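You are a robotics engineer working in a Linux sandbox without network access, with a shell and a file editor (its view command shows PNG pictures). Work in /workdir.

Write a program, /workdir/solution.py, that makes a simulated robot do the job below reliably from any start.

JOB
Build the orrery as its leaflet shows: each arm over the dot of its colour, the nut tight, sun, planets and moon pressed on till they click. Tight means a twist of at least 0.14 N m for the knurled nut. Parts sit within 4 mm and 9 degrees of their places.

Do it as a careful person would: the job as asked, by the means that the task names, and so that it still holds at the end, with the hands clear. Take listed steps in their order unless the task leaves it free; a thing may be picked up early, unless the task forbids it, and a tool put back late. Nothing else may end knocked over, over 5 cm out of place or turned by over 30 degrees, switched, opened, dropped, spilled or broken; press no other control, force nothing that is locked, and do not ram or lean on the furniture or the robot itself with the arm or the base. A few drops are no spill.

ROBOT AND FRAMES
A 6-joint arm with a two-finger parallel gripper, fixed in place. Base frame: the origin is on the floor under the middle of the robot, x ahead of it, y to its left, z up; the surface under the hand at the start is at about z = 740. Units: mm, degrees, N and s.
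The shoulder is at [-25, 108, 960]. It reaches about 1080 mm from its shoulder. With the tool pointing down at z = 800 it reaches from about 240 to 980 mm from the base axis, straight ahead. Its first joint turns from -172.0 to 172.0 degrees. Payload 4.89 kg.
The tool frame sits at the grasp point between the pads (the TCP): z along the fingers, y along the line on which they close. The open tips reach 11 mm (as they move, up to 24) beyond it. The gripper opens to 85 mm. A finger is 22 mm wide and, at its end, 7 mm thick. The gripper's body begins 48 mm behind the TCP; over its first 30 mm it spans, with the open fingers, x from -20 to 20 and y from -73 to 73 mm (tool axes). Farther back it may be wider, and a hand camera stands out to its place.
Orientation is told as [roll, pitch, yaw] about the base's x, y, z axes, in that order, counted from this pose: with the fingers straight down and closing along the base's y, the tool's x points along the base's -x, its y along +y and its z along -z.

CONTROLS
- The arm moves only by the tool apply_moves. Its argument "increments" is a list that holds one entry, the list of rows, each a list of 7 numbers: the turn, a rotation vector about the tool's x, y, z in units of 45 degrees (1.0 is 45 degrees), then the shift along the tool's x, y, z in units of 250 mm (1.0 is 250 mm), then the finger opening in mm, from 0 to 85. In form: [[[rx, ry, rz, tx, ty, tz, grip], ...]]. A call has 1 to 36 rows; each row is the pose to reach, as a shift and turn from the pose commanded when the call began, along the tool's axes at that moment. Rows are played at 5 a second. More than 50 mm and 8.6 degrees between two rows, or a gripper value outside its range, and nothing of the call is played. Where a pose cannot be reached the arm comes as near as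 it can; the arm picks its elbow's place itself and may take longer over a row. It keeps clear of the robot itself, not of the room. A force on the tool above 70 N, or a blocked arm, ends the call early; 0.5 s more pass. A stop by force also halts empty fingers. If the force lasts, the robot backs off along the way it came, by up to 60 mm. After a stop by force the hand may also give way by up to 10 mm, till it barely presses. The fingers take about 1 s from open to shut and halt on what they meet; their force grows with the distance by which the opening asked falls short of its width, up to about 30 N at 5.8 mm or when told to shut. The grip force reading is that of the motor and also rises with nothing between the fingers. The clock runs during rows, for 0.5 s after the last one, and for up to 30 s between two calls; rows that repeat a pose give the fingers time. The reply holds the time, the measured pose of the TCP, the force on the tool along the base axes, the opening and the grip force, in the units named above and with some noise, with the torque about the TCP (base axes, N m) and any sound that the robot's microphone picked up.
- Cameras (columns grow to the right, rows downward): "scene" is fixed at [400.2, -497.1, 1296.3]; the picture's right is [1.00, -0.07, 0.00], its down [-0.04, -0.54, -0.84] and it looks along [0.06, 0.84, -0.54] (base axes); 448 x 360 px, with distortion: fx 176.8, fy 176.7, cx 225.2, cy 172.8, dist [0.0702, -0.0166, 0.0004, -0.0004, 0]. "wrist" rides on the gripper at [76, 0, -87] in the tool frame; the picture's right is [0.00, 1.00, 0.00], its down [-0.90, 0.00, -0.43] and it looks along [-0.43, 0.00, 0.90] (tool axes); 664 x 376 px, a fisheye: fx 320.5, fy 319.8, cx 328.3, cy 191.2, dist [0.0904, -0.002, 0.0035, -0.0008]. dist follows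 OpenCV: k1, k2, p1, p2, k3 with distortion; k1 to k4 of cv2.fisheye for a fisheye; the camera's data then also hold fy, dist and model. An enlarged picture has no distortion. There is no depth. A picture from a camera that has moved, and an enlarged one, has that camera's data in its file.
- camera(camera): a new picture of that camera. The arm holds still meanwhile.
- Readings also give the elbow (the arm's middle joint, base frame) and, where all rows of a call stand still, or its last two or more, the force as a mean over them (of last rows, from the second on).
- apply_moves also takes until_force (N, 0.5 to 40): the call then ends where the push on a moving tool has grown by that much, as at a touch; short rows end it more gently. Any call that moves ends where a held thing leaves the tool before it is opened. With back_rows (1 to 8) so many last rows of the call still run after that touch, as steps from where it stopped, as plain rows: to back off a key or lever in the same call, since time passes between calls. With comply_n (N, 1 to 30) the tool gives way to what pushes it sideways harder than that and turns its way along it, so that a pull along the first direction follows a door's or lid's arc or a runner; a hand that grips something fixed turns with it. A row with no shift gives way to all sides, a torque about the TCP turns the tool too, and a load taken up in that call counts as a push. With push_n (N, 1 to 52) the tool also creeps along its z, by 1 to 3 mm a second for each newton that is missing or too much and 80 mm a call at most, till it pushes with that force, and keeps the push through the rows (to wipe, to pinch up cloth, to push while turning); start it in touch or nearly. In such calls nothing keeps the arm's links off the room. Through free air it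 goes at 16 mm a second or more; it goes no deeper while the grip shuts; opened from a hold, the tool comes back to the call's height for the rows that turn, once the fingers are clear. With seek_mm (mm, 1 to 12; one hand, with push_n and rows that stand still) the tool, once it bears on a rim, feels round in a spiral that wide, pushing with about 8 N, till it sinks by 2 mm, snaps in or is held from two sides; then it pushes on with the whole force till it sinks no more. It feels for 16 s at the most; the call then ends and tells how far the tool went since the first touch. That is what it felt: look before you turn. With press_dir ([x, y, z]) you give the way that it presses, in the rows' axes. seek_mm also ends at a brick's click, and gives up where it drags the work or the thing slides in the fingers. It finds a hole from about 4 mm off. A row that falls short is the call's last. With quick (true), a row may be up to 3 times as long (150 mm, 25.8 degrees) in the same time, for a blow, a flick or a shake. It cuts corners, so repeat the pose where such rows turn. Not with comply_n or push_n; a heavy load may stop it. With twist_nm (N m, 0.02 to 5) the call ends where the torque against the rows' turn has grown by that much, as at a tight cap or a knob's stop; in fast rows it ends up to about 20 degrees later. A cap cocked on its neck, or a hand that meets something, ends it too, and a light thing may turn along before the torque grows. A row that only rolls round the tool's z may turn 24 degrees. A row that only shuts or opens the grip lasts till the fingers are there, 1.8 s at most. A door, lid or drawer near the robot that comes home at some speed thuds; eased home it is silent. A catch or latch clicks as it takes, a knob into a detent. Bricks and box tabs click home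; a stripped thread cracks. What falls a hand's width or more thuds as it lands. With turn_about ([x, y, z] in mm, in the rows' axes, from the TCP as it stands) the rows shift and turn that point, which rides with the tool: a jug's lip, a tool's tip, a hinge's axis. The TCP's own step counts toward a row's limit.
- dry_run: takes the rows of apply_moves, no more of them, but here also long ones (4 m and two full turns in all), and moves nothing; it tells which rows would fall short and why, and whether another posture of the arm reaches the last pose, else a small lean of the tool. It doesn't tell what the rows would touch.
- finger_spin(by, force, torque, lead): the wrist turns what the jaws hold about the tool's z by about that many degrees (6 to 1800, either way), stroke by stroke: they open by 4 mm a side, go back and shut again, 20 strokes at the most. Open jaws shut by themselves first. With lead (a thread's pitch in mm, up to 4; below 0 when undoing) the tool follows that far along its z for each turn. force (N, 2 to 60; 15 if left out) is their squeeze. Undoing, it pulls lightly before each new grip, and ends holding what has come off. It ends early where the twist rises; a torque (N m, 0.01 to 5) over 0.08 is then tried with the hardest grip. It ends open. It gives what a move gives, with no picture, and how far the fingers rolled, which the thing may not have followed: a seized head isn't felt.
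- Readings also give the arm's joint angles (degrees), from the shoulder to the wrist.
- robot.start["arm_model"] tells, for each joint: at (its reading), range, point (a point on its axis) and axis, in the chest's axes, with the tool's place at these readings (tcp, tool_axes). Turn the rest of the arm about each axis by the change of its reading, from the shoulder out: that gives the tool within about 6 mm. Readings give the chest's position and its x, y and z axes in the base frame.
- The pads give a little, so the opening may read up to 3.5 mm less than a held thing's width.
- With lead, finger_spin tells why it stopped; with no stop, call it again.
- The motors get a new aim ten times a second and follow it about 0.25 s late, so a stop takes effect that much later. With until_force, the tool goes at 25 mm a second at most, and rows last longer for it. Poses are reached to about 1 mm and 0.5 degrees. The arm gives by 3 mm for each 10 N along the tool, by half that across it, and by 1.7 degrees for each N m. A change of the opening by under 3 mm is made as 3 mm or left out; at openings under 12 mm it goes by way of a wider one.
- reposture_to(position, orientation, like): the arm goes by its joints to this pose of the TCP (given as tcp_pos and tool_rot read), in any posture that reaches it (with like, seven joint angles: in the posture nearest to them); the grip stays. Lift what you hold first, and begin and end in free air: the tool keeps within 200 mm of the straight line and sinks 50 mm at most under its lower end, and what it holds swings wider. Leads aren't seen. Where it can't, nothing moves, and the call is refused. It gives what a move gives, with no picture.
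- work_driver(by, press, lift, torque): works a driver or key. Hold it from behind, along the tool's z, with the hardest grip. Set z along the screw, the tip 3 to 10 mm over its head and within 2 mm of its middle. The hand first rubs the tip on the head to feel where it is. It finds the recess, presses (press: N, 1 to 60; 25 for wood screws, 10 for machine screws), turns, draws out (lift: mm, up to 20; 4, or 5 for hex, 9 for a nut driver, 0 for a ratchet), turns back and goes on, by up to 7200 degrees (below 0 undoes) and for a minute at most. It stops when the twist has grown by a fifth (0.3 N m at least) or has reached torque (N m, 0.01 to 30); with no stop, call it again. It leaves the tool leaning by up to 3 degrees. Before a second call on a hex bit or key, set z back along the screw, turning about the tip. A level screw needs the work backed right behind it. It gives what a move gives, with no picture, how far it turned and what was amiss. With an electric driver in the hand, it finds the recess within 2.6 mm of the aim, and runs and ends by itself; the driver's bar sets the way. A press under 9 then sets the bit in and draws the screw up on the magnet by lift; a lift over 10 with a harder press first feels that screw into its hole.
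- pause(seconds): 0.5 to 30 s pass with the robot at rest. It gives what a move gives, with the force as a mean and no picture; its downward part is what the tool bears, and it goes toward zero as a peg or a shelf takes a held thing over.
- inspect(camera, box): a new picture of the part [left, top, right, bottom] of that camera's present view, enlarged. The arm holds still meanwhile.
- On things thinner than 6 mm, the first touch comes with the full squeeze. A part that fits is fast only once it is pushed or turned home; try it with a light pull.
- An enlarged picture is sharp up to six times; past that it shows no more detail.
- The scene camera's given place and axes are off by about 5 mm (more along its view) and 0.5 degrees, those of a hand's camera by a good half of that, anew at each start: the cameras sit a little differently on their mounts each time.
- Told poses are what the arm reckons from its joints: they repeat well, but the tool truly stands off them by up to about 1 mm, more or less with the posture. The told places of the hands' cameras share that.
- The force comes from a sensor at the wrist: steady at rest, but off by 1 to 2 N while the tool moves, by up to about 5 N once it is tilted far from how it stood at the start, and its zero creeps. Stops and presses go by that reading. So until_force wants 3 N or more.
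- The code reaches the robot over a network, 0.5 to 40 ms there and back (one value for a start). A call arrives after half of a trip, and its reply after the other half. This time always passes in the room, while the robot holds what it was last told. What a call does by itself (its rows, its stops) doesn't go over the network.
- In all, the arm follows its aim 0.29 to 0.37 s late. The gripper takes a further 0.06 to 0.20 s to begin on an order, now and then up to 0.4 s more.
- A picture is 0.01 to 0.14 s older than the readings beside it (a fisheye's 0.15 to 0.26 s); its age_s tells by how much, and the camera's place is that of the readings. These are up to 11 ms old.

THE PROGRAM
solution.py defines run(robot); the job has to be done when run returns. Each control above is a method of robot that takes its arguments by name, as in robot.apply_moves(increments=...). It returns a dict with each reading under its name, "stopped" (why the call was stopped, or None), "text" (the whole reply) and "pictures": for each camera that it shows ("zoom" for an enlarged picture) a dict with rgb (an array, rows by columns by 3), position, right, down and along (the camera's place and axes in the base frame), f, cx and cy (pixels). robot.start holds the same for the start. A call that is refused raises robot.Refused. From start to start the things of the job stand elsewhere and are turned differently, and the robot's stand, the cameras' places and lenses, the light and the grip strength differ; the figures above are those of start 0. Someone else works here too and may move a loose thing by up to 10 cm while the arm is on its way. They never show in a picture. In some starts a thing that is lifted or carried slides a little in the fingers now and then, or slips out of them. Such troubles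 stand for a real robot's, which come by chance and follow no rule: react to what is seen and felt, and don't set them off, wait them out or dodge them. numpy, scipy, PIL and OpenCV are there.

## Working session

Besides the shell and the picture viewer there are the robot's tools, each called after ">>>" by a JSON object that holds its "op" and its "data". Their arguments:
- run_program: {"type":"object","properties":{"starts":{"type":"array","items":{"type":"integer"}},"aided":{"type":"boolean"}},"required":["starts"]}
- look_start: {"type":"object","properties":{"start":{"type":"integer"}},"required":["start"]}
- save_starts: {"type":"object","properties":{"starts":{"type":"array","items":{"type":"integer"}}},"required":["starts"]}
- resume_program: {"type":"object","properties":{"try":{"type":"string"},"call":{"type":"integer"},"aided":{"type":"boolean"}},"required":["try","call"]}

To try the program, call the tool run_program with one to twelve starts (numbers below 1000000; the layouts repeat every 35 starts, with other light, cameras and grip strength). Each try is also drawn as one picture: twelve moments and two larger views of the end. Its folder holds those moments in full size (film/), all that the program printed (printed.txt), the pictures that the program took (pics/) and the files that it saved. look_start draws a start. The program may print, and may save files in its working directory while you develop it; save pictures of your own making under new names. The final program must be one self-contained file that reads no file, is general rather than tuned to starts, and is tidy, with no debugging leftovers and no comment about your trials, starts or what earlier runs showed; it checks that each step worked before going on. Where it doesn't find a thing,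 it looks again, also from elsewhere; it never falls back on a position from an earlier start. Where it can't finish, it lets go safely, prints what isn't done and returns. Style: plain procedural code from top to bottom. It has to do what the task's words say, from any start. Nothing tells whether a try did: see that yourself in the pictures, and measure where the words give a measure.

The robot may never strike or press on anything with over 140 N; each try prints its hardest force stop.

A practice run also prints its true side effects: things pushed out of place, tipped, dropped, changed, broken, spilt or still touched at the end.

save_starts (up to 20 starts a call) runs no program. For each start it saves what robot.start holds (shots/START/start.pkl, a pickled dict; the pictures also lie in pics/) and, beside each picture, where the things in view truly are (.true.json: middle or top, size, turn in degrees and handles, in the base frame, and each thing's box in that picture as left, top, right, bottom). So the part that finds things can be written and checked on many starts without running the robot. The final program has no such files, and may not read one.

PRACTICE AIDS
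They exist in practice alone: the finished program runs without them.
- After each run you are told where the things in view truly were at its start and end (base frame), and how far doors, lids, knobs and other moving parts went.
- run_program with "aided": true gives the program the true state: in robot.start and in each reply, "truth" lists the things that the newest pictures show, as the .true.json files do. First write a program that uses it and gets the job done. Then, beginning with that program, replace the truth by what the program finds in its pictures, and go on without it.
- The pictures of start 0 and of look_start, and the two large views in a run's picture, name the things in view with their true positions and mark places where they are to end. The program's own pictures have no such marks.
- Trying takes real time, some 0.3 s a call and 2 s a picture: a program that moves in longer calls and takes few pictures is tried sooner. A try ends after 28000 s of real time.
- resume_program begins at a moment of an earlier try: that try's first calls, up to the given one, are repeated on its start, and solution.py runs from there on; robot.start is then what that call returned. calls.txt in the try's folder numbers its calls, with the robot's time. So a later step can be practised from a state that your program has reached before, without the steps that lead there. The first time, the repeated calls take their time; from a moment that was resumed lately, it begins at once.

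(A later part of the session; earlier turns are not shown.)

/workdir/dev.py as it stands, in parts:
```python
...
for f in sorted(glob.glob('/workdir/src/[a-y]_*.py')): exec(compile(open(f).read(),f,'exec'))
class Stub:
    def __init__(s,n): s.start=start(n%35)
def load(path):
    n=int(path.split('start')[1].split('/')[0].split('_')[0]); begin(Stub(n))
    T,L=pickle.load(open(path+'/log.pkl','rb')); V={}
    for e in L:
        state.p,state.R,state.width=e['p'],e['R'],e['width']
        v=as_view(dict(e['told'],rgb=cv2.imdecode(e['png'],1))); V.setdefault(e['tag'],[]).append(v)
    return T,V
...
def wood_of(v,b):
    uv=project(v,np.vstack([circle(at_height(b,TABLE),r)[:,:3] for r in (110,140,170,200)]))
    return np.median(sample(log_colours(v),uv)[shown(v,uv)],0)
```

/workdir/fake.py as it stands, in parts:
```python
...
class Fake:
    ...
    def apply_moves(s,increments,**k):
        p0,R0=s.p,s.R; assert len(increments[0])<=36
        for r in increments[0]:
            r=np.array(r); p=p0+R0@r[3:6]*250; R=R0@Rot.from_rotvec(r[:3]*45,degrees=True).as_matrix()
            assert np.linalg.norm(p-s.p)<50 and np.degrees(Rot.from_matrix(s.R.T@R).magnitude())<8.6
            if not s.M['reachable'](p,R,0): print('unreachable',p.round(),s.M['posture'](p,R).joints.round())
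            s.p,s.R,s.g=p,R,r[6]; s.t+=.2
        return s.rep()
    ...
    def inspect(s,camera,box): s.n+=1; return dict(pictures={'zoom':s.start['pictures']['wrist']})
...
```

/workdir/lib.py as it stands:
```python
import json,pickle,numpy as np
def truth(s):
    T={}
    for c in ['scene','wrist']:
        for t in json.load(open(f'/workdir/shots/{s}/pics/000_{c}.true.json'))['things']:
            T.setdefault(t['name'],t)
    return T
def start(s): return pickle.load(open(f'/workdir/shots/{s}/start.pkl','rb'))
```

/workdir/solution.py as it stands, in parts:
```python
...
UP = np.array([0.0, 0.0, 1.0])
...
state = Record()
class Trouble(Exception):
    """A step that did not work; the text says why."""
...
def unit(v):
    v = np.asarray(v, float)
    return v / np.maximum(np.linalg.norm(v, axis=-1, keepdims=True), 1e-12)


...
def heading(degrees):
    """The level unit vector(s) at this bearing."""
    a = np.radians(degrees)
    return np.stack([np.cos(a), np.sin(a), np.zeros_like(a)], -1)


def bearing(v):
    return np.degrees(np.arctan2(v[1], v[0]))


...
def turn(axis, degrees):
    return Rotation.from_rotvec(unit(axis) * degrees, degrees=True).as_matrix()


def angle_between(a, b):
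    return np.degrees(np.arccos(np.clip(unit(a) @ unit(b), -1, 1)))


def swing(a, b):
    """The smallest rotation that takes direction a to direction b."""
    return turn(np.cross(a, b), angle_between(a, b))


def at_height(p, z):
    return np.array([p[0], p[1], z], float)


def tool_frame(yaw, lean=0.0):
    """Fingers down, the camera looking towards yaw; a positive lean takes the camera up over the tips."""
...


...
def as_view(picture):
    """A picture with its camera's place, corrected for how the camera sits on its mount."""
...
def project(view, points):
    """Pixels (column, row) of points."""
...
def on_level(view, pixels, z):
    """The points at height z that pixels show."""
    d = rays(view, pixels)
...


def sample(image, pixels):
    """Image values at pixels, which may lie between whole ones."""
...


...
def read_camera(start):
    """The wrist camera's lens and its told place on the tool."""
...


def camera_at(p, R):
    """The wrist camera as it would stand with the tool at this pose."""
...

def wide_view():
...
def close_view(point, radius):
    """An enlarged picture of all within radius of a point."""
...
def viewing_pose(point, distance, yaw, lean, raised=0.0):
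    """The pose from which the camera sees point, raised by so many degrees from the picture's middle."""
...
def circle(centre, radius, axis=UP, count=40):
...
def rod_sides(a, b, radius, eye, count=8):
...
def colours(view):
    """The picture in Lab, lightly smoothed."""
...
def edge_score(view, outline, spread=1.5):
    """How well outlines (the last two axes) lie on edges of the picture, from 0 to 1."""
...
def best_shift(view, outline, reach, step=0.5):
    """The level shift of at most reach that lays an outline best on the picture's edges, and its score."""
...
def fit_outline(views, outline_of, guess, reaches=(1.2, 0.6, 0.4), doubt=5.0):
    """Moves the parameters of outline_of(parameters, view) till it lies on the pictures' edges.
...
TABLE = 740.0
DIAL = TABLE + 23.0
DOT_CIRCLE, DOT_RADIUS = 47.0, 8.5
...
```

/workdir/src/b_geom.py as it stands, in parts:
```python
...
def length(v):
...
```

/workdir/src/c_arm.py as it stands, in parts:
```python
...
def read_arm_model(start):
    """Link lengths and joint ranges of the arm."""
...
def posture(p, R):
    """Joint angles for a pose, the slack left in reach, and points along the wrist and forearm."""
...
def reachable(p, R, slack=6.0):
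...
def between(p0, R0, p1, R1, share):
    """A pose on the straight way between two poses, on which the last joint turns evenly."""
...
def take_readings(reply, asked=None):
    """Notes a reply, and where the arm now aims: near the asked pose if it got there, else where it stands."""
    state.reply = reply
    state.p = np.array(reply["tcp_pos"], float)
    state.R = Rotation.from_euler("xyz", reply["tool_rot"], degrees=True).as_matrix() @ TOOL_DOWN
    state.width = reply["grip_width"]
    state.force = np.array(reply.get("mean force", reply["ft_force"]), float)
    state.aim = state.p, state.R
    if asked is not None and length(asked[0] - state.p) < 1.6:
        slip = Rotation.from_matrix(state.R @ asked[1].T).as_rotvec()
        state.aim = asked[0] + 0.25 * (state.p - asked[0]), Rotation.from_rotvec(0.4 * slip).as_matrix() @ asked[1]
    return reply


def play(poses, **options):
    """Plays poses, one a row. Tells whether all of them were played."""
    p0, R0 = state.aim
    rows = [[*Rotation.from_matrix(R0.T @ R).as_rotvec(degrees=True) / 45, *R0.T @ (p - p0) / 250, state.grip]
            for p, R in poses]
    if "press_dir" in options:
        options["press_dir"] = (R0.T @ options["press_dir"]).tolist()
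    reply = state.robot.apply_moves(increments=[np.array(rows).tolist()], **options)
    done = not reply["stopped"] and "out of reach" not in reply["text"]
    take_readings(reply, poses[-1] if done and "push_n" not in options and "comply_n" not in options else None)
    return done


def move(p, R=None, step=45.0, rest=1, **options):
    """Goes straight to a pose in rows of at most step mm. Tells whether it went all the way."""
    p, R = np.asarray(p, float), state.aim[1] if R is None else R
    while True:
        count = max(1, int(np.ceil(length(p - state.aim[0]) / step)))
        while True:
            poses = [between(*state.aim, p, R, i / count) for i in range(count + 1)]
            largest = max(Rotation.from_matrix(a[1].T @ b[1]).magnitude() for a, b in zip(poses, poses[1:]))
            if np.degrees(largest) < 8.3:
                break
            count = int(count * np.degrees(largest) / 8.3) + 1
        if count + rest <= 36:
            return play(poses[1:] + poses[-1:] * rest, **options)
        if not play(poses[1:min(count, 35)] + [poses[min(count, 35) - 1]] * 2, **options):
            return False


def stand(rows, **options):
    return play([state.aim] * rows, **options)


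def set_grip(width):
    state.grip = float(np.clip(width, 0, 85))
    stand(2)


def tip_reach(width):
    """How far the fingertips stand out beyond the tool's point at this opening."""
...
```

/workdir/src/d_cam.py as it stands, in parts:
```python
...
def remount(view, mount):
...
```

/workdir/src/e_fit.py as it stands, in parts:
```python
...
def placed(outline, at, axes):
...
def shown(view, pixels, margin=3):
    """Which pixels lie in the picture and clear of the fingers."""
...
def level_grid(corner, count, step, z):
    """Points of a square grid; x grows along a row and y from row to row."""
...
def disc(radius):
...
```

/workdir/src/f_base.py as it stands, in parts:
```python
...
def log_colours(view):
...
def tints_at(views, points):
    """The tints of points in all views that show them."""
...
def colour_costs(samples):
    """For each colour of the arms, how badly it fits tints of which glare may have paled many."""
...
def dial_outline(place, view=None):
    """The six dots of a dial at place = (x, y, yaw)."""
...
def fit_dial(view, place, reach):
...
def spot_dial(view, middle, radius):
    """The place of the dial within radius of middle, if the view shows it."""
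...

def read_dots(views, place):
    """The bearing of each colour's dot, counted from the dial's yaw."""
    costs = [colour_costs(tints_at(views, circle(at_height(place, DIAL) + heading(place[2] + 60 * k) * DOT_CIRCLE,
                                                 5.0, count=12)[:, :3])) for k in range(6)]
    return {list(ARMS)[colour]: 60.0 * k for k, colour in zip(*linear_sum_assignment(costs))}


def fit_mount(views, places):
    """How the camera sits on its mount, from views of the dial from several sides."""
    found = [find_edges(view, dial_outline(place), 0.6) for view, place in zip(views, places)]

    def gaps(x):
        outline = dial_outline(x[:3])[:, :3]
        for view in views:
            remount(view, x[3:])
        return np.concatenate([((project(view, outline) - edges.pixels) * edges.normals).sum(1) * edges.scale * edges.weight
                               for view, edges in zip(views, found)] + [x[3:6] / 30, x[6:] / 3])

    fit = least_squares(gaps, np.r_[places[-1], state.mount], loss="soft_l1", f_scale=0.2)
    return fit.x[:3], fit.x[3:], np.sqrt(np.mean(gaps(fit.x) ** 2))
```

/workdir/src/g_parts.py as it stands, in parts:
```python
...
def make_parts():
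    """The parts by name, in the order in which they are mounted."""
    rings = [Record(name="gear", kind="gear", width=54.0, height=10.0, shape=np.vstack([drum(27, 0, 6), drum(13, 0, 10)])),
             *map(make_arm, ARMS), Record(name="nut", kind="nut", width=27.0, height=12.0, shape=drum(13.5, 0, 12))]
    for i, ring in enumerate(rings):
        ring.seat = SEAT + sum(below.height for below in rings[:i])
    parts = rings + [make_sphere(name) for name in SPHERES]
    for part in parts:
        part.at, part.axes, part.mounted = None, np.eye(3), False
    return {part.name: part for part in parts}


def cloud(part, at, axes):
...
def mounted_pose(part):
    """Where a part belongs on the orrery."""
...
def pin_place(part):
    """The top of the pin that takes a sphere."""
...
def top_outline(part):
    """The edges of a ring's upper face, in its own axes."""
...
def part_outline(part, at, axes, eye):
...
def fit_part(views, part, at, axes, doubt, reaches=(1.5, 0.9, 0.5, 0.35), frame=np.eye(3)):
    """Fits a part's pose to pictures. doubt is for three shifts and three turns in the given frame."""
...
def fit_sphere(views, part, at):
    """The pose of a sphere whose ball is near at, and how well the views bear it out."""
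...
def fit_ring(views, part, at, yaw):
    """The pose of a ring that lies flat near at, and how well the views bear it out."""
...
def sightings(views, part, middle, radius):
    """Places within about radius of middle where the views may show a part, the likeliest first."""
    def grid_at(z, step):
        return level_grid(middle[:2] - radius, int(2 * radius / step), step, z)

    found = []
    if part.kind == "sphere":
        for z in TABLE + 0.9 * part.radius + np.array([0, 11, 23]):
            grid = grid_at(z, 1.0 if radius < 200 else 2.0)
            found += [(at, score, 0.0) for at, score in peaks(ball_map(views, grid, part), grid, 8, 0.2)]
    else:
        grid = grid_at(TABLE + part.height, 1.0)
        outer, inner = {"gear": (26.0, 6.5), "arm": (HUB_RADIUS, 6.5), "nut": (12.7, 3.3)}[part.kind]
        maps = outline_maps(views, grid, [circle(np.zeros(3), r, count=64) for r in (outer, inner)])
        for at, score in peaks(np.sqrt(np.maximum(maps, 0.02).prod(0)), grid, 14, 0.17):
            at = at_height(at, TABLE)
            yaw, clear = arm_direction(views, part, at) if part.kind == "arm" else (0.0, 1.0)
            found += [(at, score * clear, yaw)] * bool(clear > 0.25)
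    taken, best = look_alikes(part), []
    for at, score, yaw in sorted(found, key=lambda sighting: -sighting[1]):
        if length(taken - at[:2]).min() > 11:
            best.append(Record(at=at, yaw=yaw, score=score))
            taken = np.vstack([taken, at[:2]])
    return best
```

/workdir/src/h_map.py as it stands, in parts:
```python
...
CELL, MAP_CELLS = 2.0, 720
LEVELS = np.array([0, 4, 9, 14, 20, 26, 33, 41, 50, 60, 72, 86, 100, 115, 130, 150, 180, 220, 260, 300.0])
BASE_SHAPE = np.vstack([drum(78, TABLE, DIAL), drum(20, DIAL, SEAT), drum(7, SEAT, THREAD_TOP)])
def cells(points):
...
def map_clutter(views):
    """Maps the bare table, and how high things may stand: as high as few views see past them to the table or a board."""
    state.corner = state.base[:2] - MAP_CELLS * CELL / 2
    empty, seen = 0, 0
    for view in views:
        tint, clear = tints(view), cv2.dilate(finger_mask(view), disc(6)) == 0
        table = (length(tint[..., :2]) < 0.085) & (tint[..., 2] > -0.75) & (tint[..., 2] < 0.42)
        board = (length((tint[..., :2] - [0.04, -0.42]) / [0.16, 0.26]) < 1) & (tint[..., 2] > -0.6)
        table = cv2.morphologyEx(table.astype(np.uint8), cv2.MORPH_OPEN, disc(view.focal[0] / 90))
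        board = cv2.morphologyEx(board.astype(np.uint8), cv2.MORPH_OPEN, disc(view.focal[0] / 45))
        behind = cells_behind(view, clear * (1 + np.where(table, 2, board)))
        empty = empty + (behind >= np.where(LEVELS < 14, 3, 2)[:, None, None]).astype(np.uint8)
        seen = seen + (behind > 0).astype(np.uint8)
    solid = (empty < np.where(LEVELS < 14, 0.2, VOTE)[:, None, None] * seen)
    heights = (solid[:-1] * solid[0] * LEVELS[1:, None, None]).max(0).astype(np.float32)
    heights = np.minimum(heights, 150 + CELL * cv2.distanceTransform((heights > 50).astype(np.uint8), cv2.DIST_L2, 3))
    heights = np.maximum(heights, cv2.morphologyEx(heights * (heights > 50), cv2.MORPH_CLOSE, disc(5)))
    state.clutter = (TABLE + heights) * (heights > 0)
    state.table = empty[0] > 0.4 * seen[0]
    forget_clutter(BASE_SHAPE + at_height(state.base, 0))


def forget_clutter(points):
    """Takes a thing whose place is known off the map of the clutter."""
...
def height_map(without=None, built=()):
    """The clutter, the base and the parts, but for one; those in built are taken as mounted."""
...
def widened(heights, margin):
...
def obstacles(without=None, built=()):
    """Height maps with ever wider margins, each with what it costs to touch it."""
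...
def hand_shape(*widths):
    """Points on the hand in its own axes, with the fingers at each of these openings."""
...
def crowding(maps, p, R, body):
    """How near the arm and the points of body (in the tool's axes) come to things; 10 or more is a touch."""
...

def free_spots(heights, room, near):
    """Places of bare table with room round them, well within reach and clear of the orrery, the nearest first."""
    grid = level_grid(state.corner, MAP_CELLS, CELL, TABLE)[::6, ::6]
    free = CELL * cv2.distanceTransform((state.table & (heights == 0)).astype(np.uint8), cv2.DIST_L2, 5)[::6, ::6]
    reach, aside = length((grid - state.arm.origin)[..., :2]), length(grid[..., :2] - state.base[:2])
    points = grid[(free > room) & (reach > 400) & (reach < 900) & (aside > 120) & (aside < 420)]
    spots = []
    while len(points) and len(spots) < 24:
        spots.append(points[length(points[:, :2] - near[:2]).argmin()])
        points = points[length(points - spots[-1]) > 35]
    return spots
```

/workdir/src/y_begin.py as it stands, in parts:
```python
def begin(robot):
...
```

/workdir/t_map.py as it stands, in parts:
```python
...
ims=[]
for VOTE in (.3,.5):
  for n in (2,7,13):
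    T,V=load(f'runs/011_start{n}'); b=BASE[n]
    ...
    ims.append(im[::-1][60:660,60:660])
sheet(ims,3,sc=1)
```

View /tmp/m.png

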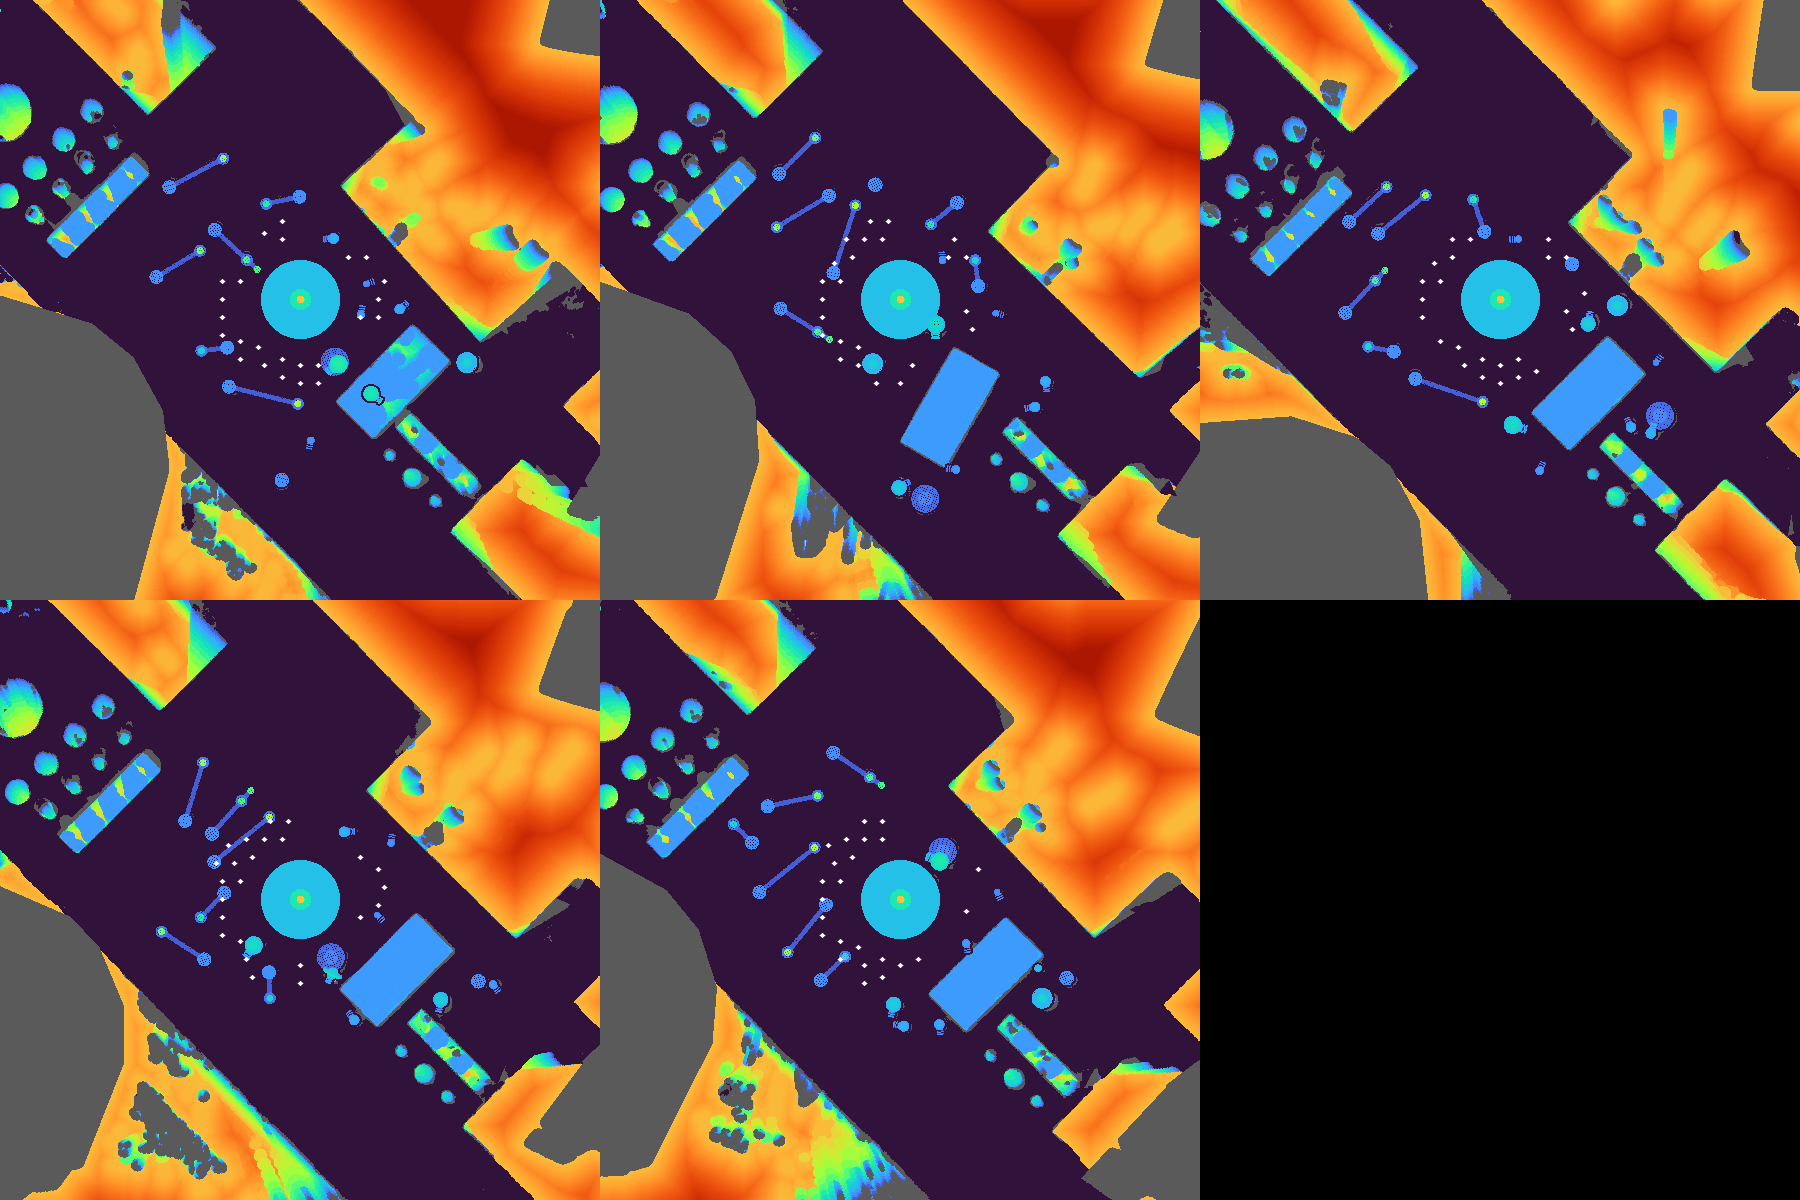

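```bash
cd /workdir && sed -i 's/^  for n in (2,7,13):/  import dev; dev.VOTE=VOTE\n  for n in (2,7,13):/; s/sheet(ims,3,sc=1)/sheet(ims,3,sc=.8)/' t_map.py && python t_map.py
```

```text
2.788849353790283
3.625530242919922
2.7497928142547607
2.8297953605651855
2.657238721847534
2.6474452018737793
```

View /tmp/m.png

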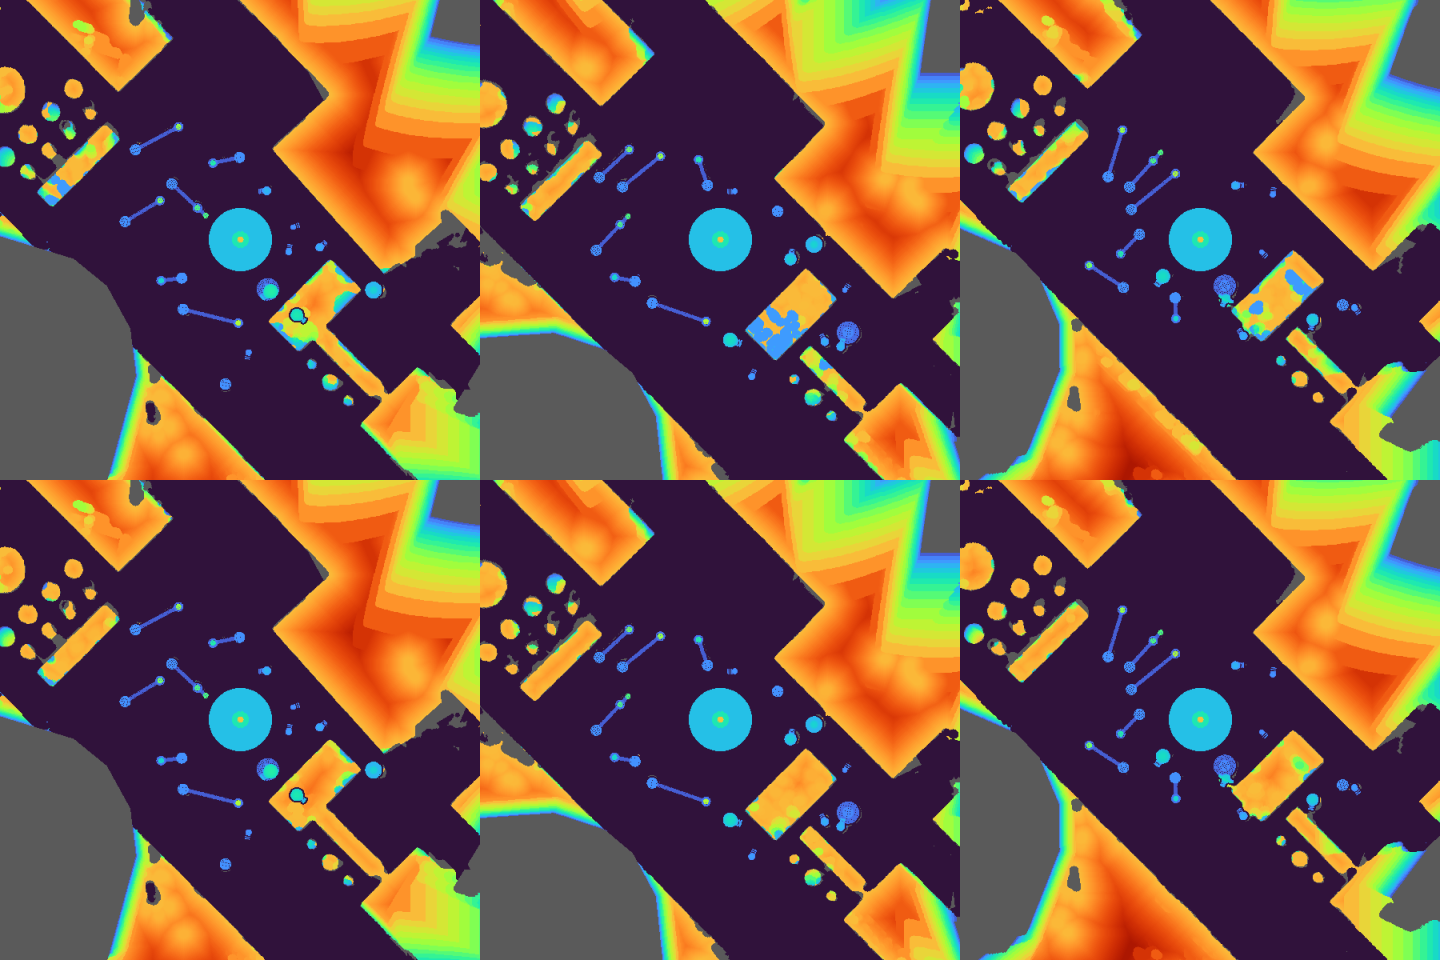

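```bash
cd /workdir && python - <<'E'
s=open('src/h_map.py').read()
s=s.replace("heights = (solid[:-1] * solid[0] * LEVELS[1:, None, None]).max(0).astype(np.float32)","heights = LEVELS[np.cumprod(solid[:-1], 0).sum(0)].astype(np.float32)")
open('src/h_map.py','w').write(s)
E
sed -i 's/for VOTE in (.3,.5)/for VOTE in (.3,.45)/; s/sheet(ims,3,sc=.8)/sheet(ims,3,sc=.75)/' t_map.py && python t_map.py >/dev/null
```

```text
(no output)
```

View /tmp/m.png

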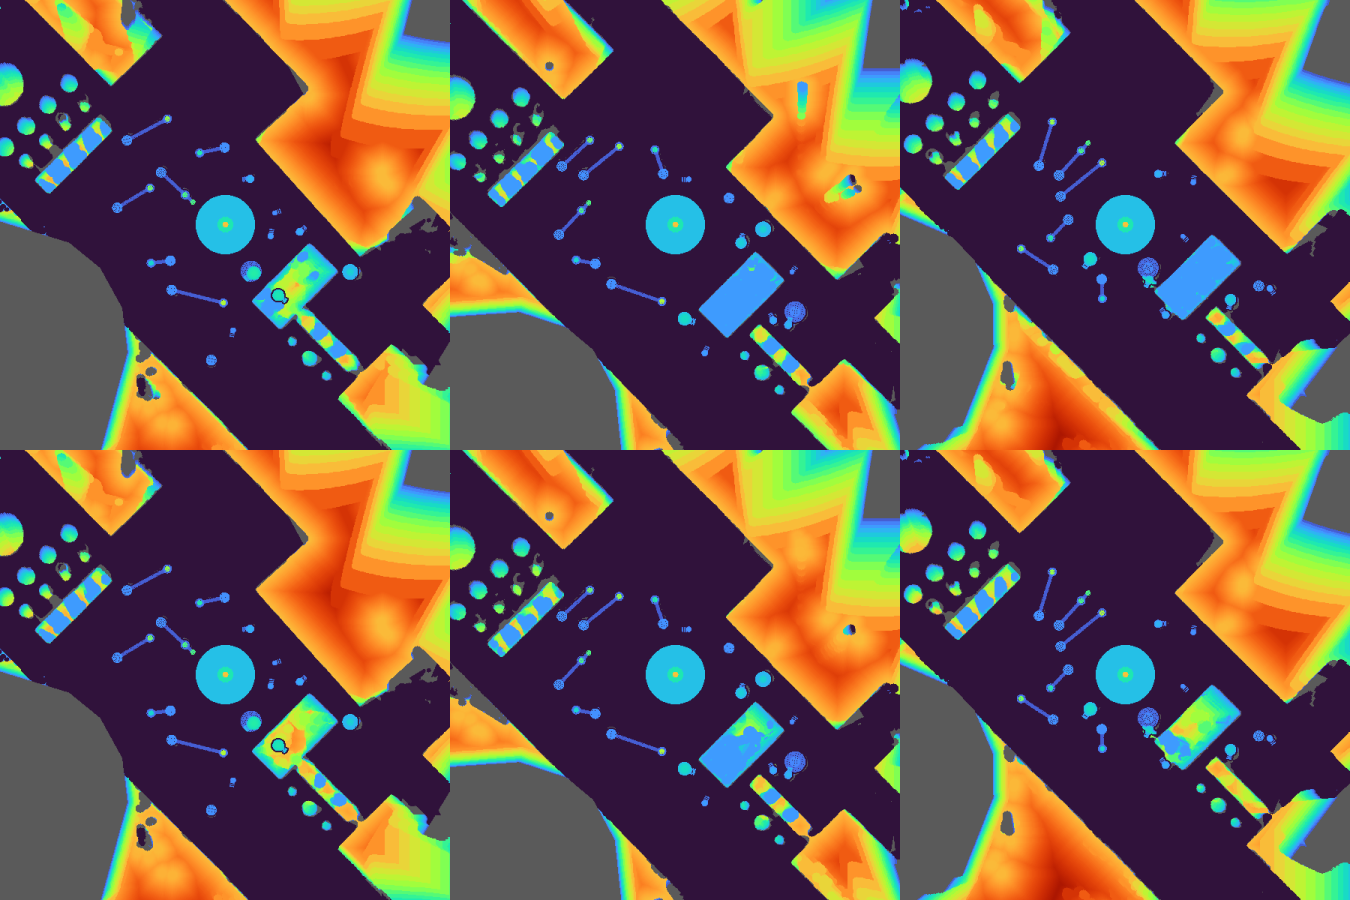

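```bash
cd /workdir && python - <<'E'
from dev import *
MOUNT=pickle.load(open('mount.pkl','rb')); BASE=pickle.load(open('base.pkl','rb'))
P={2:(412-320,400-320),3:(1010-960,430-320),7:(1690-1600,412-320),13:(418-320,1030-960),24:(1045-960,1035-960)}
for n in (2,3,7,13,24):
    T,V=load(f'runs/011_start{n}'); b=BASE[n]
    for v in sum(V.values(),[]): remount(v,MOUNT[n])
    state.wood=wood_of(V['wide'][2],b)
    c=np.array([b[0]+2*P[n][0]+15,b[1]-2*P[n][1]+15,752])
    print(n,'board',tints_at(V['wide'],c[None]).round(2).tolist())
    c=np.array([b[0]-100,b[1]-560,740]); print('   carpet',tints_at(V['wide'],c[None]).round(2).tolist()[:3])
E
```

```text
2 board [[-0.20999999344348907, -0.15000000596046448, 0.5699999928474426], [-0.20000000298023224, -0.12999999523162842, 0.5299999713897705], [-0.1899999976158142, -0.12999999523162842, 0.5099999904632568], [-0.18000000715255737, -0.10000000149011612, 0.6399999856948853], [-0.12999999523162842, -0.14000000059604645, 0.5699999928474426], [-0.2199999988079071, -0.12999999523162842, 0.5199999809265137], [-0.18000000715255737, -0.1599999964237213, 0.5099999904632568], [-0.03999999910593033, -0.1899999976158142, 0.5099999904632568]]
   carpet [[-0.009999999776482582, -0.10000000149011612, 0.05999999865889549], [-0.019999999552965164, -0.10000000149011612, 0.05999999865889549], [-0.019999999552965164, -0.09000000357627869, 0.10999999940395355]]
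3 board [[-0.09000000357627869, -0.2199999988079071, 0.6100000143051147], [-0.07999999821186066, -0.20999999344348907, 0.6000000238418579], [-0.03999999910593033, -0.1899999976158142, 0.6100000143051147], [-0.09000000357627869, -0.1899999976158142, 0.5799999833106995], [-0.029999999329447746, -0.1599999964237213, 0.6499999761581421], [-0.009999999776482582, -0.18000000715255737, 0.6200000047683716], [-0.019999999552965164, -0.20999999344348907, 0.5400000214576721], [-0.009999999776482582, -0.23000000417232513, 0.5899999737739563], [-0.05000000074505806, -0.25999999046325684, 0.550000011920929]]
   carpet [[-0.009999999776482582, -0.09000000357627869, -0.0], [-0.009999999776482582, -0.10999999940395355, 0.0], [-0.029999999329447746, -0.09000000357627869, 0.11999999731779099]]
7 board [[-0.05999999865889549, -0.17000000178813934, 0.6399999856948853], [-0.09000000357627869, -0.17000000178813934, 0.6200000047683716], [-0.05999999865889549, -0.1599999964237213, 0.6100000143051147], [-0.07000000029802322, -0.1599999964237213, 0.5799999833106995], [-0.0, -0.1599999964237213, 0.6000000238418579], [-0.05000000074505806, -0.14000000059604645, 0.6100000143051147], [-0.05000000074505806, -0.1599999964237213, 0.5899999737739563], [-0.009999999776482582, -0.2199999988079071, 0.550000011920929], [-0.05000000074505806, -0.18000000715255737, 0.6399999856948853]]
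   carpet [[-0.03999999910593033, -0.09000000357627869, 0.1599999964237213], [-0.12999999523162842, 0.15000000596046448, -0.8100000023841858]]
13 board [[-0.03999999910593033, -0.1899999976158142, 0.5899999737739563], [-0.05999999865889549, -0.18000000715255737, 0.5799999833106995], [-0.05000000074505806, -0.17000000178813934, 0.5099999904632568], [-0.05999999865889549, -0.1599999964237213, 0.5299999713897705], [-0.07000000029802322, -0.12999999523162842, 0.6700000166893005], [-0.03999999910593033, -0.1599999964237213, 0.6000000238418579], [-0.07000000029802322, -0.15000000596046448, 0.6200000047683716], [-0.009999999776482582, -0.20000000298023224, 0.5899999737739563], [-0.05000000074505806, -0.18000000715255737, 0.6399999856948853]]
   carpet [[-0.019999999552965164, -0.09000000357627869, -0.019999999552965164], [-0.019999999552965164, -0.10000000149011612, -0.009999999776482582], [0.03999999910593033, -0.14000000059604645, -0.6600000262260437]]
24 board [[-0.05000000074505806, -0.18000000715255737, 0.6399999856948853], [-0.11999999731779099, -0.17000000178813934, 0.5899999737739563], [-0.05000000074505806, -0.18000000715255737, 0.5400000214576721], [-0.05999999865889549, -0.1599999964237213, 0.550000011920929], [-0.10000000149011612, -0.17000000178813934, 0.5799999833106995], [-0.10999999940395355, -0.14000000059604645, 0.6000000238418579], [-0.019999999552965164, -0.1899999976158142, 0.5899999737739563], [0.009999999776482582, -0.20999999344348907, 0.5899999737739563]]
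   carpet [[-0.009999999776482582, -0.07999999821186066, -0.0], [-0.019999999552965164, -0.10000000149011612, 0.009999999776482582], [0.03999999910593033, -0.14000000059604645, -0.6899999976158142]]
```

```bash
cd /workdir && python - <<'E'
s=open('src/h_map.py').read()
s=s.replace("board = (length((tint[..., :2] - [0.04, -0.42]) / [0.16, 0.26]) < 1) & (tint[..., 2] > -0.6)","board = (length((tint[..., :2] - [-0.06, -0.18]) / [0.2, 0.135]) < 1) & (tint[..., 2] > -0.8)")
s=s.replace("solid = (empty < np.where(LEVELS < 14, 0.2, VOTE)[:, None, None] * seen)","solid = empty < np.where(LEVELS < 14, 0.2, 0.4)[:, None, None] * seen")
open('src/h_map.py','w').write(s)
E
sed -i 's/for VOTE in (.3,.45)/for VOTE in (.3,)/; s/for n in (2,7,13)/for n in (2,13,24)/; s/sheet(ims,3,sc=.75)/sheet(ims,3,sc=.8)/' t_map.py && python t_map.py >/dev/null
```

```text
(no output)
```

View /tmp/m.png

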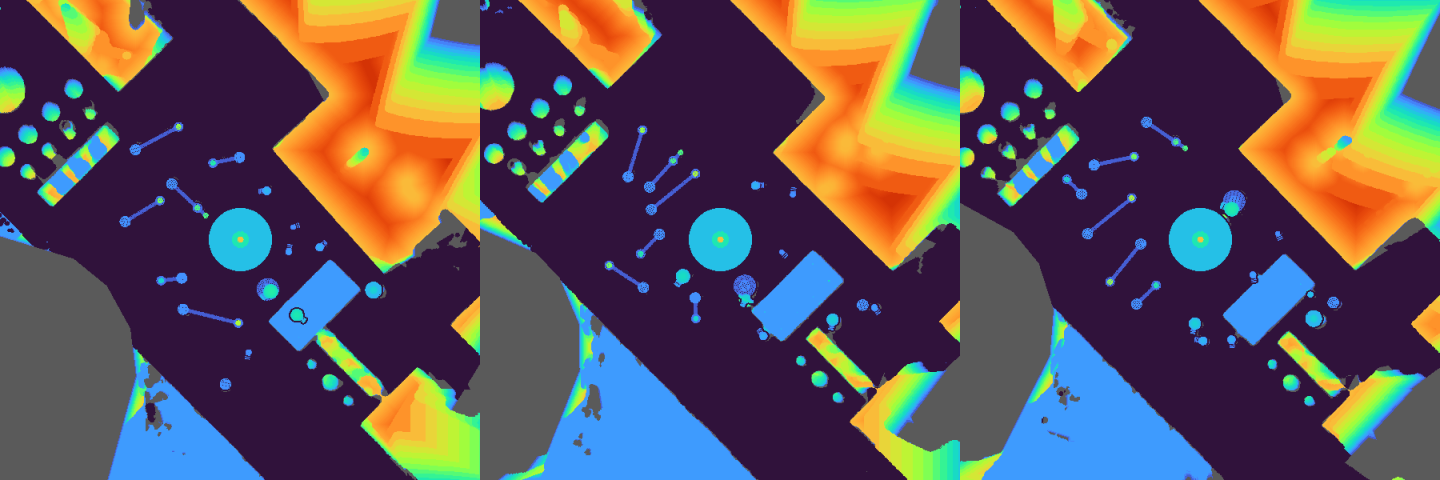

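```bash
cd /workdir
grep -h '!!' runs/*/printed.txt | sed 's/^!! [0-9]* //' | sort | uniq -c | sort -rn | head -20; grep -h 'spin' runs/*/printed.txt | cut -c1-600 | tail -4; ls runs/017_start3 | head; python - <<'E'
from dev import *
# base and part reach statistics
for s in range(0,35):
    begin(Stub(s)); T=truth(s); b=np.array(T['orrery base']['centre']); o=state.arm.origin
    print(s,round(length((b-o)[:2])),end=' | ')
print(state.arm)
E
```

```text
      2 heard: snap ['heard']
      1 the twist at the wrist rose to the torque asked for
      1 heard: thud ['heard']
184 spin p [635.9 283.3 908.7] F [ 0.11 -0.22  0.18] T [0.01 0.03 0.03] w 0.0 21.5 | the jaws are shut, and hold nothing | fingers rolled: 0.0 / strokes: 0 / stopped: the jaws are shut, and hold nothing
151 spin p [637.1 283.6 893.3] F [-0.02 -0.06  0.18] T [ 0.   -0.01  0.03] w 40.8 0.1 |  | fingers rolled: 720.0 / strokes: 6
153 spin p [636.8 283.2 892.3] F [ 0.01 -0.36  0.16] T [0.01 0.02 0.01] w 40.8 0.0 |  | fingers rolled: 720.0 / strokes: 6
155 spin p [637.  283.4 891.2] F [ 0.13 -0.09  0.05] T [0.01 0.01 0.02] w 40.3 0.1 | the twist at the wrist rose to the torque asked for | fingers rolled: 700.0 / strokes: 7 / stopped: the twist at the wrist rose to the torque asked for
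calls.txt
film
film.png
log.pkl
pics
printed.txt
solution.py
0 758 | 1 763 | 2 636 | 3 643 | 4 708 | 5 713 | 6 753 | 7 688 | 8 650 | 9 687 | 10 718 | 11 706 | 12 692 | 13 692 | 14 685 | 15 741 | 16 684 | 17 750 | 18 626 | 19 698 | 20 654 | 21 692 | 22 770 | 23 651 | 24 692 | 25 670 | 26 636 | 27 706 | 28 691 | 29 670 | 30 774 | 31 663 | 32 631 | 33 651 | 34 692 | namespace(origin=array([ 59.9,   0. , 960.1]), upper=np.float64(424.95447322335286), fore=np.float64(391.9378258772195), knuckle=np.float64(99.88619815836651), offset=np.float64(134.08358191204948), inset=np.float64(127.04040191204949), hand=np.float64(242.10771303076203), ranges=array([[-170.,  170.],
       [ -95.,  112.],
       [   2.,  164.],
       [ -66.,  273.],
       [-170.,  170.],
       [-175.,  175.]]))
```

```bash
cd /workdir && grep -rhiE 'left the|leaves|slip|out of the' runs/*/printed.txt runs/*/calls.txt | cut -c1-300 | sort | uniq -c | head; tail -5 runs/017_start3/calls.txt | cut -c1-200
```

```text
208 352.4 s apply_moves
209 352.4 s inspect
210 354.4 s apply_moves
211 355.9 s apply_moves
212 355.9 s inspect
```

```bash
cd /workdir && python - <<'E'
s=open('src/c_arm.py').read()
old=s[s.index('def play('):s.index('def stand(')]
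new='''def play(poses, **options):
    """Plays poses, one a row. Tells whether all of them were played."""
    p0, R0 = state.aim
    rows = [[*Rotation.from_matrix(R0.T @ R).as_rotvec(degrees=True) / 45, *R0.T @ (p - p0) / 250, state.grip]
            for p, R in poses]
    if "press_dir" in options:
        options["press_dir"] = (R0.T @ options["press_dir"]).tolist()
    reply = state.robot.apply_moves(increments=[np.array(rows).tolist()], **options)
    done = not reply["stopped"] and "out of reach" not in reply["text"]
    take_readings(reply, poses[-1] if done and "push_n" not in options and "comply_n" not in options else None)
    part = state.held
    if part and state.width < 0.5 * part.width:
        part.at, state.held = at_height(state.p, TABLE), None
        raise Trouble(f"the {part.name} is no longer in the fingers")
    return done


def straight_way(p0, R0, p1, R1, step):
    """Poses on the way between two poses, both included, at most step mm and one row's turn apart."""
    count = max(1, int(np.ceil(length(p1 - p0) / step)))
    while True:
        poses = [between(p0, R0, p1, R1, i / count) for i in range(count + 1)]
        largest = np.degrees(max(Rotation.from_matrix(a[1].T @ b[1]).magnitude() for a, b in zip(poses, poses[1:])))
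        if largest < 7.8:
            return poses
        count = int(count * largest / 7.8) + 1


def follow(poses, **options):
    """Plays any number of poses and comes to rest at the last. Tells whether it got there."""
    return all(play(poses[i:i + 34] + poses[i:i + 34][-1:] * 2, **options) for i in range(0, len(poses), 34))


def move(p, R=None, step=45.0, **options):
    return follow(straight_way(*state.aim, p, state.aim[1] if R is None else R, step)[1:], **options)


'''
s=s.replace(old,new)
s=s.replace('''    state.aim = state.p, state.R
''','''    state.heard += str(reply.get("heard", ""))
    state.aim = state.p, state.R
''')
open('src/c_arm.py','w').write(s)

s=open('src/h_map.py').read()
old=s[s.index('def free_spots'):]
new='''def free_spots(part, room):
    """Places of bare table with room for a part, well within reach and clear of the finished orrery, the nearest first."""
    orrery = np.vstack([cloud(other, *mounted_pose(other)) for other in state.parts.values()])
    taken = np.zeros(state.clutter.shape, np.uint8)
    taken[cells(orrery)] = 1
    bare = state.table & (height_map(part) == 0) & (cv2.dilate(taken, disc(45 / CELL)) == 0)
    free = CELL * cv2.distanceTransform(bare.astype(np.uint8), cv2.DIST_L2, 5)[::6, ::6]
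    grid = level_grid(state.corner, MAP_CELLS, CELL, TABLE)[::6, ::6]
    reach, aside = length((grid - state.arm.origin)[..., :2]), length(grid[..., :2] - state.base[:2])
    points = grid[(free > room) & (reach > 400) & (reach < 860) & (aside > 170) & (aside < 450)]
    spots = []
    while len(points) and len(spots) < 30:
        spots.append(points[(length(points[:, :2] - part.at[:2]) + length(points[:, :2] - state.base[:2])).argmin()])
        points = points[length(points - spots[-1]) > 40]
    return spots


'''
open('src/h_map.py','w').write(s.replace(old,new))

s=open('src/g_parts.py').read()
s=s.replace('''part.at, part.axes, part.mounted = None, np.eye(3), False''','''part.at, part.axes, part.mounted, part.failed = None, np.eye(3), False, []''')
s=s.replace('''        if length(taken - at[:2]).min() > 11:
            best.append(Record(at=at, yaw=yaw, score=score))''','''        if length(taken - at[:2]).min() > 11:
            best.append(Record(at=at, yaw=yaw, score=score))''')
open('src/g_parts.py','w').write(s)
E
cat > src/i_move.py <<'E'
# ---------------------------------------------------------------- moving about
# A hold is the pose of a held part in the tool's axes.

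def held_pose():
    return state.p + state.R @ state.hold[0], state.R @ state.hold[1]


def pose_for(hold, at, axes):
    """The tool's pose that gives a part, held so, this pose."""
    R = axes @ hold[1].T
    return at - R @ hold[0], R


def pan_of(point):
    return bearing(point - state.arm.origin)


def within_reach(p, R):
    """Whether the tool can come down to a pose from above."""
    return reachable(p, R, 10) and reachable(at_height(p, max(p[2] + 50, TABLE + 170)), R, 6)


def cruising_heights():
    """A map of how low the hand may pass. It leaves room for things that have been moved since they were seen."""
    spread = 270 if any(part.mounted for part in state.parts.values() if part.kind == "arm") else 130
    floor = np.full(state.clutter.shape, TABLE + 105, np.float32)
    row, column = cells(state.base)
    cv2.circle(floor, (int(column), int(row)), int(spread / CELL), float(THREAD_TOP + 12), -1)
    return np.maximum(widened(height_map(), 22), floor)


def way_over(heights, body, p0, R0, p1, R1):
    """Poses that take body over a map from one pose to another, or to straight above it."""
    poses = straight_way(p0, R0, at_height(p1, p0[2]), R1, 32)
    z = np.array([p[2] + (heights[cells(points)] - points[:, 2]).max() for p, R in poses for points in [p + body @ R.T]])
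    z[0], z[-1] = max(z[0], p0[2]), max(z[-1], p1[2])
    z = np.minimum(np.maximum.accumulate(z), np.maximum.accumulate(z[::-1])[::-1])
    rows = np.arange(len(z))
    z = (z - 30 * np.abs(rows - rows[:, None])).max(1)
    way = straight_way(p0, R0, at_height(p0, z[0]), R0, 25)[1:] if z[0] > p0[2] + 0.5 else []
    way += [(at_height(p, height), R) for (p, R), height in zip(poses[1:], z[1:])]
    return way


def fly(p, R):
    """Takes the hand over all that is in the way to a pose, or to straight above it."""
    heights, body = cruising_heights(), hand_shape(round(state.width), round(state.width if state.held else state.grip))
    if state.held:
        body = np.vstack([body, cloud(state.held, *state.hold)])
    way = way_over(heights, body, *state.aim, p, R)
    if not all(reachable(*pose, 1) for pose in way):
        pan = pan_of((p + state.p) / 2)
        way = way_over(heights, body, *state.aim, at_height(state.arm.origin + heading(pan) * 620, 960), tool_frame(pan))
        way += way_over(heights, body, *way[-1], p, R)
        if not all(reachable(*pose, 1) for pose in way):
            raise Trouble("the arm cannot get there")
    if not follow(way):
        raise Trouble("the arm was stopped on its way")


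def approach(p, R):
    """Flies to above a pose and comes down to it, stopping at a touch."""
    fly(p, R)
    if state.p[2] > p[2] + 2:
        move(p, R, step=10, until_force=5)
    if length(state.p - p) > 2.5:
        raise Trouble("the hand met something on its way down")


E
cat > src/j_find.py <<'E'
# ---------------------------------------------------------------- finding things

SURVEY_HEIGHT = TABLE + 380.0


def survey_pose(pan, outer=False):
    radius, spin, lean = (800, 150, 22) if outer else (420, 0, 5)
    R = tool_frame(pan + spin, lean)
    return at_height(state.arm.origin + heading(pan) * radius, SURVEY_HEIGHT + 90) - R @ state.lens.eye, R


def rise_to_survey():
    """Takes the hand up, drawing it in first where it is far out."""
    if not reachable(at_height(state.p, SURVEY_HEIGHT), state.R):
        pan = pan_of(state.p)
        fly(at_height(state.arm.origin + heading(pan) * 600, 960), tool_frame(pan))
    move(at_height(state.p, max(state.p[2], SURVEY_HEIGHT)))


def calibrate(place):
    """Looks at the dial from several sides for its place and the camera's mount. Tells whether the views agree."""
    point, views, places = at_height(place, DIAL), [], []
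    for yaw, lean, distance, raised in ((0, -5, 400, 0), (-110, 0, 290, 0), (0, -5, 290, 0), (110, 0, 290, 0), (60, 0, 300, 20)):
        pose = viewing_pose(point, distance, pan_of(point) + yaw, lean, raised)
        if reachable(*pose) and move(*pose):
            views.append(close_view(point, 80))
            place, quality = fit_dial(views[-1], place, 12)
            places.append(place)
            if quality < 0.5:
                return False
    place, mount, error = fit_mount(views, places)
    print('calibrate', place, mount, error) #dbg
    if error < 0.35:
        state.base, state.mount, state.dots = place, mount, read_dots(views, place)
    return error < 0.35


def find_base():
    rise_to_survey()
    first = pan_of(state.p)
    for offset in (0, 0, 30, 60, 20, -20, -50, -80, -40, 0):
        move(*survey_pose(np.clip(first + offset, -120, 120)))
        view = wide_view()
        place = spot_dial(view, on_level(view, view.centre, DIAL), 480)
        if place is not None:
            pixels = project(view, np.vstack([circle(at_height(place, TABLE), r)[:, :3] for r in (110, 140, 170, 200)]))
            state.wood = np.median(sample(log_colours(view), pixels)[shown(view, pixels)], 0)
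            if calibrate(place):
                return
            rise_to_survey()
    raise Trouble("the orrery's base is not to be seen")


def check_base(view):
    """Takes the base's place from a close view of its dial; if it is not there, looks for it round about."""
    place, quality = fit_dial(view, state.base, 3)
    note('dial', [view], lambda v: dial_outline(place), quality, place - state.base) #dbg
    if quality > 0.4:
        state.base = place
        return
    middle = at_height(state.base, DIAL)
    for yaw, distance in ((0, 400), (70, 400), (-70, 450)):
        approach(*viewing_pose(middle, distance, pan_of(middle) + yaw, 10, 8))
        place = spot_dial(close_view(middle, 190), middle, 140)
        if place is not None:
            point = at_height(place, DIAL)
            approach(*viewing_pose(point, 320, pan_of(point), 0, 15))
            view = close_view(point, 75)
            place, quality = fit_dial(view, place, 4)
            if quality > 0.4:
                place[2] += turn_of_dial(view, place)
                state.base = place
                forget_clutter(BASE_SHAPE + at_height(place, 0))
                raise Trouble("the base has been moved")
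    raise Trouble("the base is not where it was")


def turn_of_dial(view, place):
    """The multiple of 60 degrees to add to a dial's yaw for its dots to have their colours."""
    costs = dot_costs([view], place)
    return 60.0 * np.argmin([sum(costs[(k + round(state.dots[colour] / 60)) % 6][i] for i, colour in enumerate(ARMS))
                             for k in range(6)])


def likely_places(part):
    """Where the survey may show a part, the likeliest first. Places amid tall things count less."""
    low = cv2.dilate((state.table | ((state.clutter > 0) & (state.clutter < TABLE + 20))).astype(np.uint8), disc(7))
    found = sightings(state.survey, part, state.base, 580)
    return sorted(found, key=lambda sighting: -sighting.score * (1.0 if low[cells(sighting.at)] else 0.3))


def survey():
    """Pictures the whole table from above, maps it and notes roughly where the loose parts are."""
    rise_to_survey()
    pan, wide, state.survey = pan_of(at_height(state.base, DIAL)), [], []
    for outer, offsets in ((False, (44, 22, 0, -22, -44)), (True, (-30, -15, 0, 15, 30))):
        for offset in offsets:
            move(*survey_pose(pan + offset, outer))
            wide.append(wide_view())
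            state.survey.append(as_view(state.robot.inspect(camera="wrist", box=[158, 0, 498, 340])["pictures"]["zoom"]))
    map_clutter(wide + state.survey)
    loose = [part for part in state.parts.values() if not part.mounted]
    for part in loose:
        part.at = None
    for part in loose:
        for sighting in likely_places(part)[:1]:
            part.at, part.axes = sighting.at, turn(UP, sighting.yaw)
        print('survey', part.name, part.at) #dbg
    for part in state.parts.values():
        if part.mounted or (part.at is not None and part.kind != "sphere"):
            forget_clutter(cloud(part, part.at, part.axes))
    move(*survey_pose(pan))


def look_at(point, radius, without=None):
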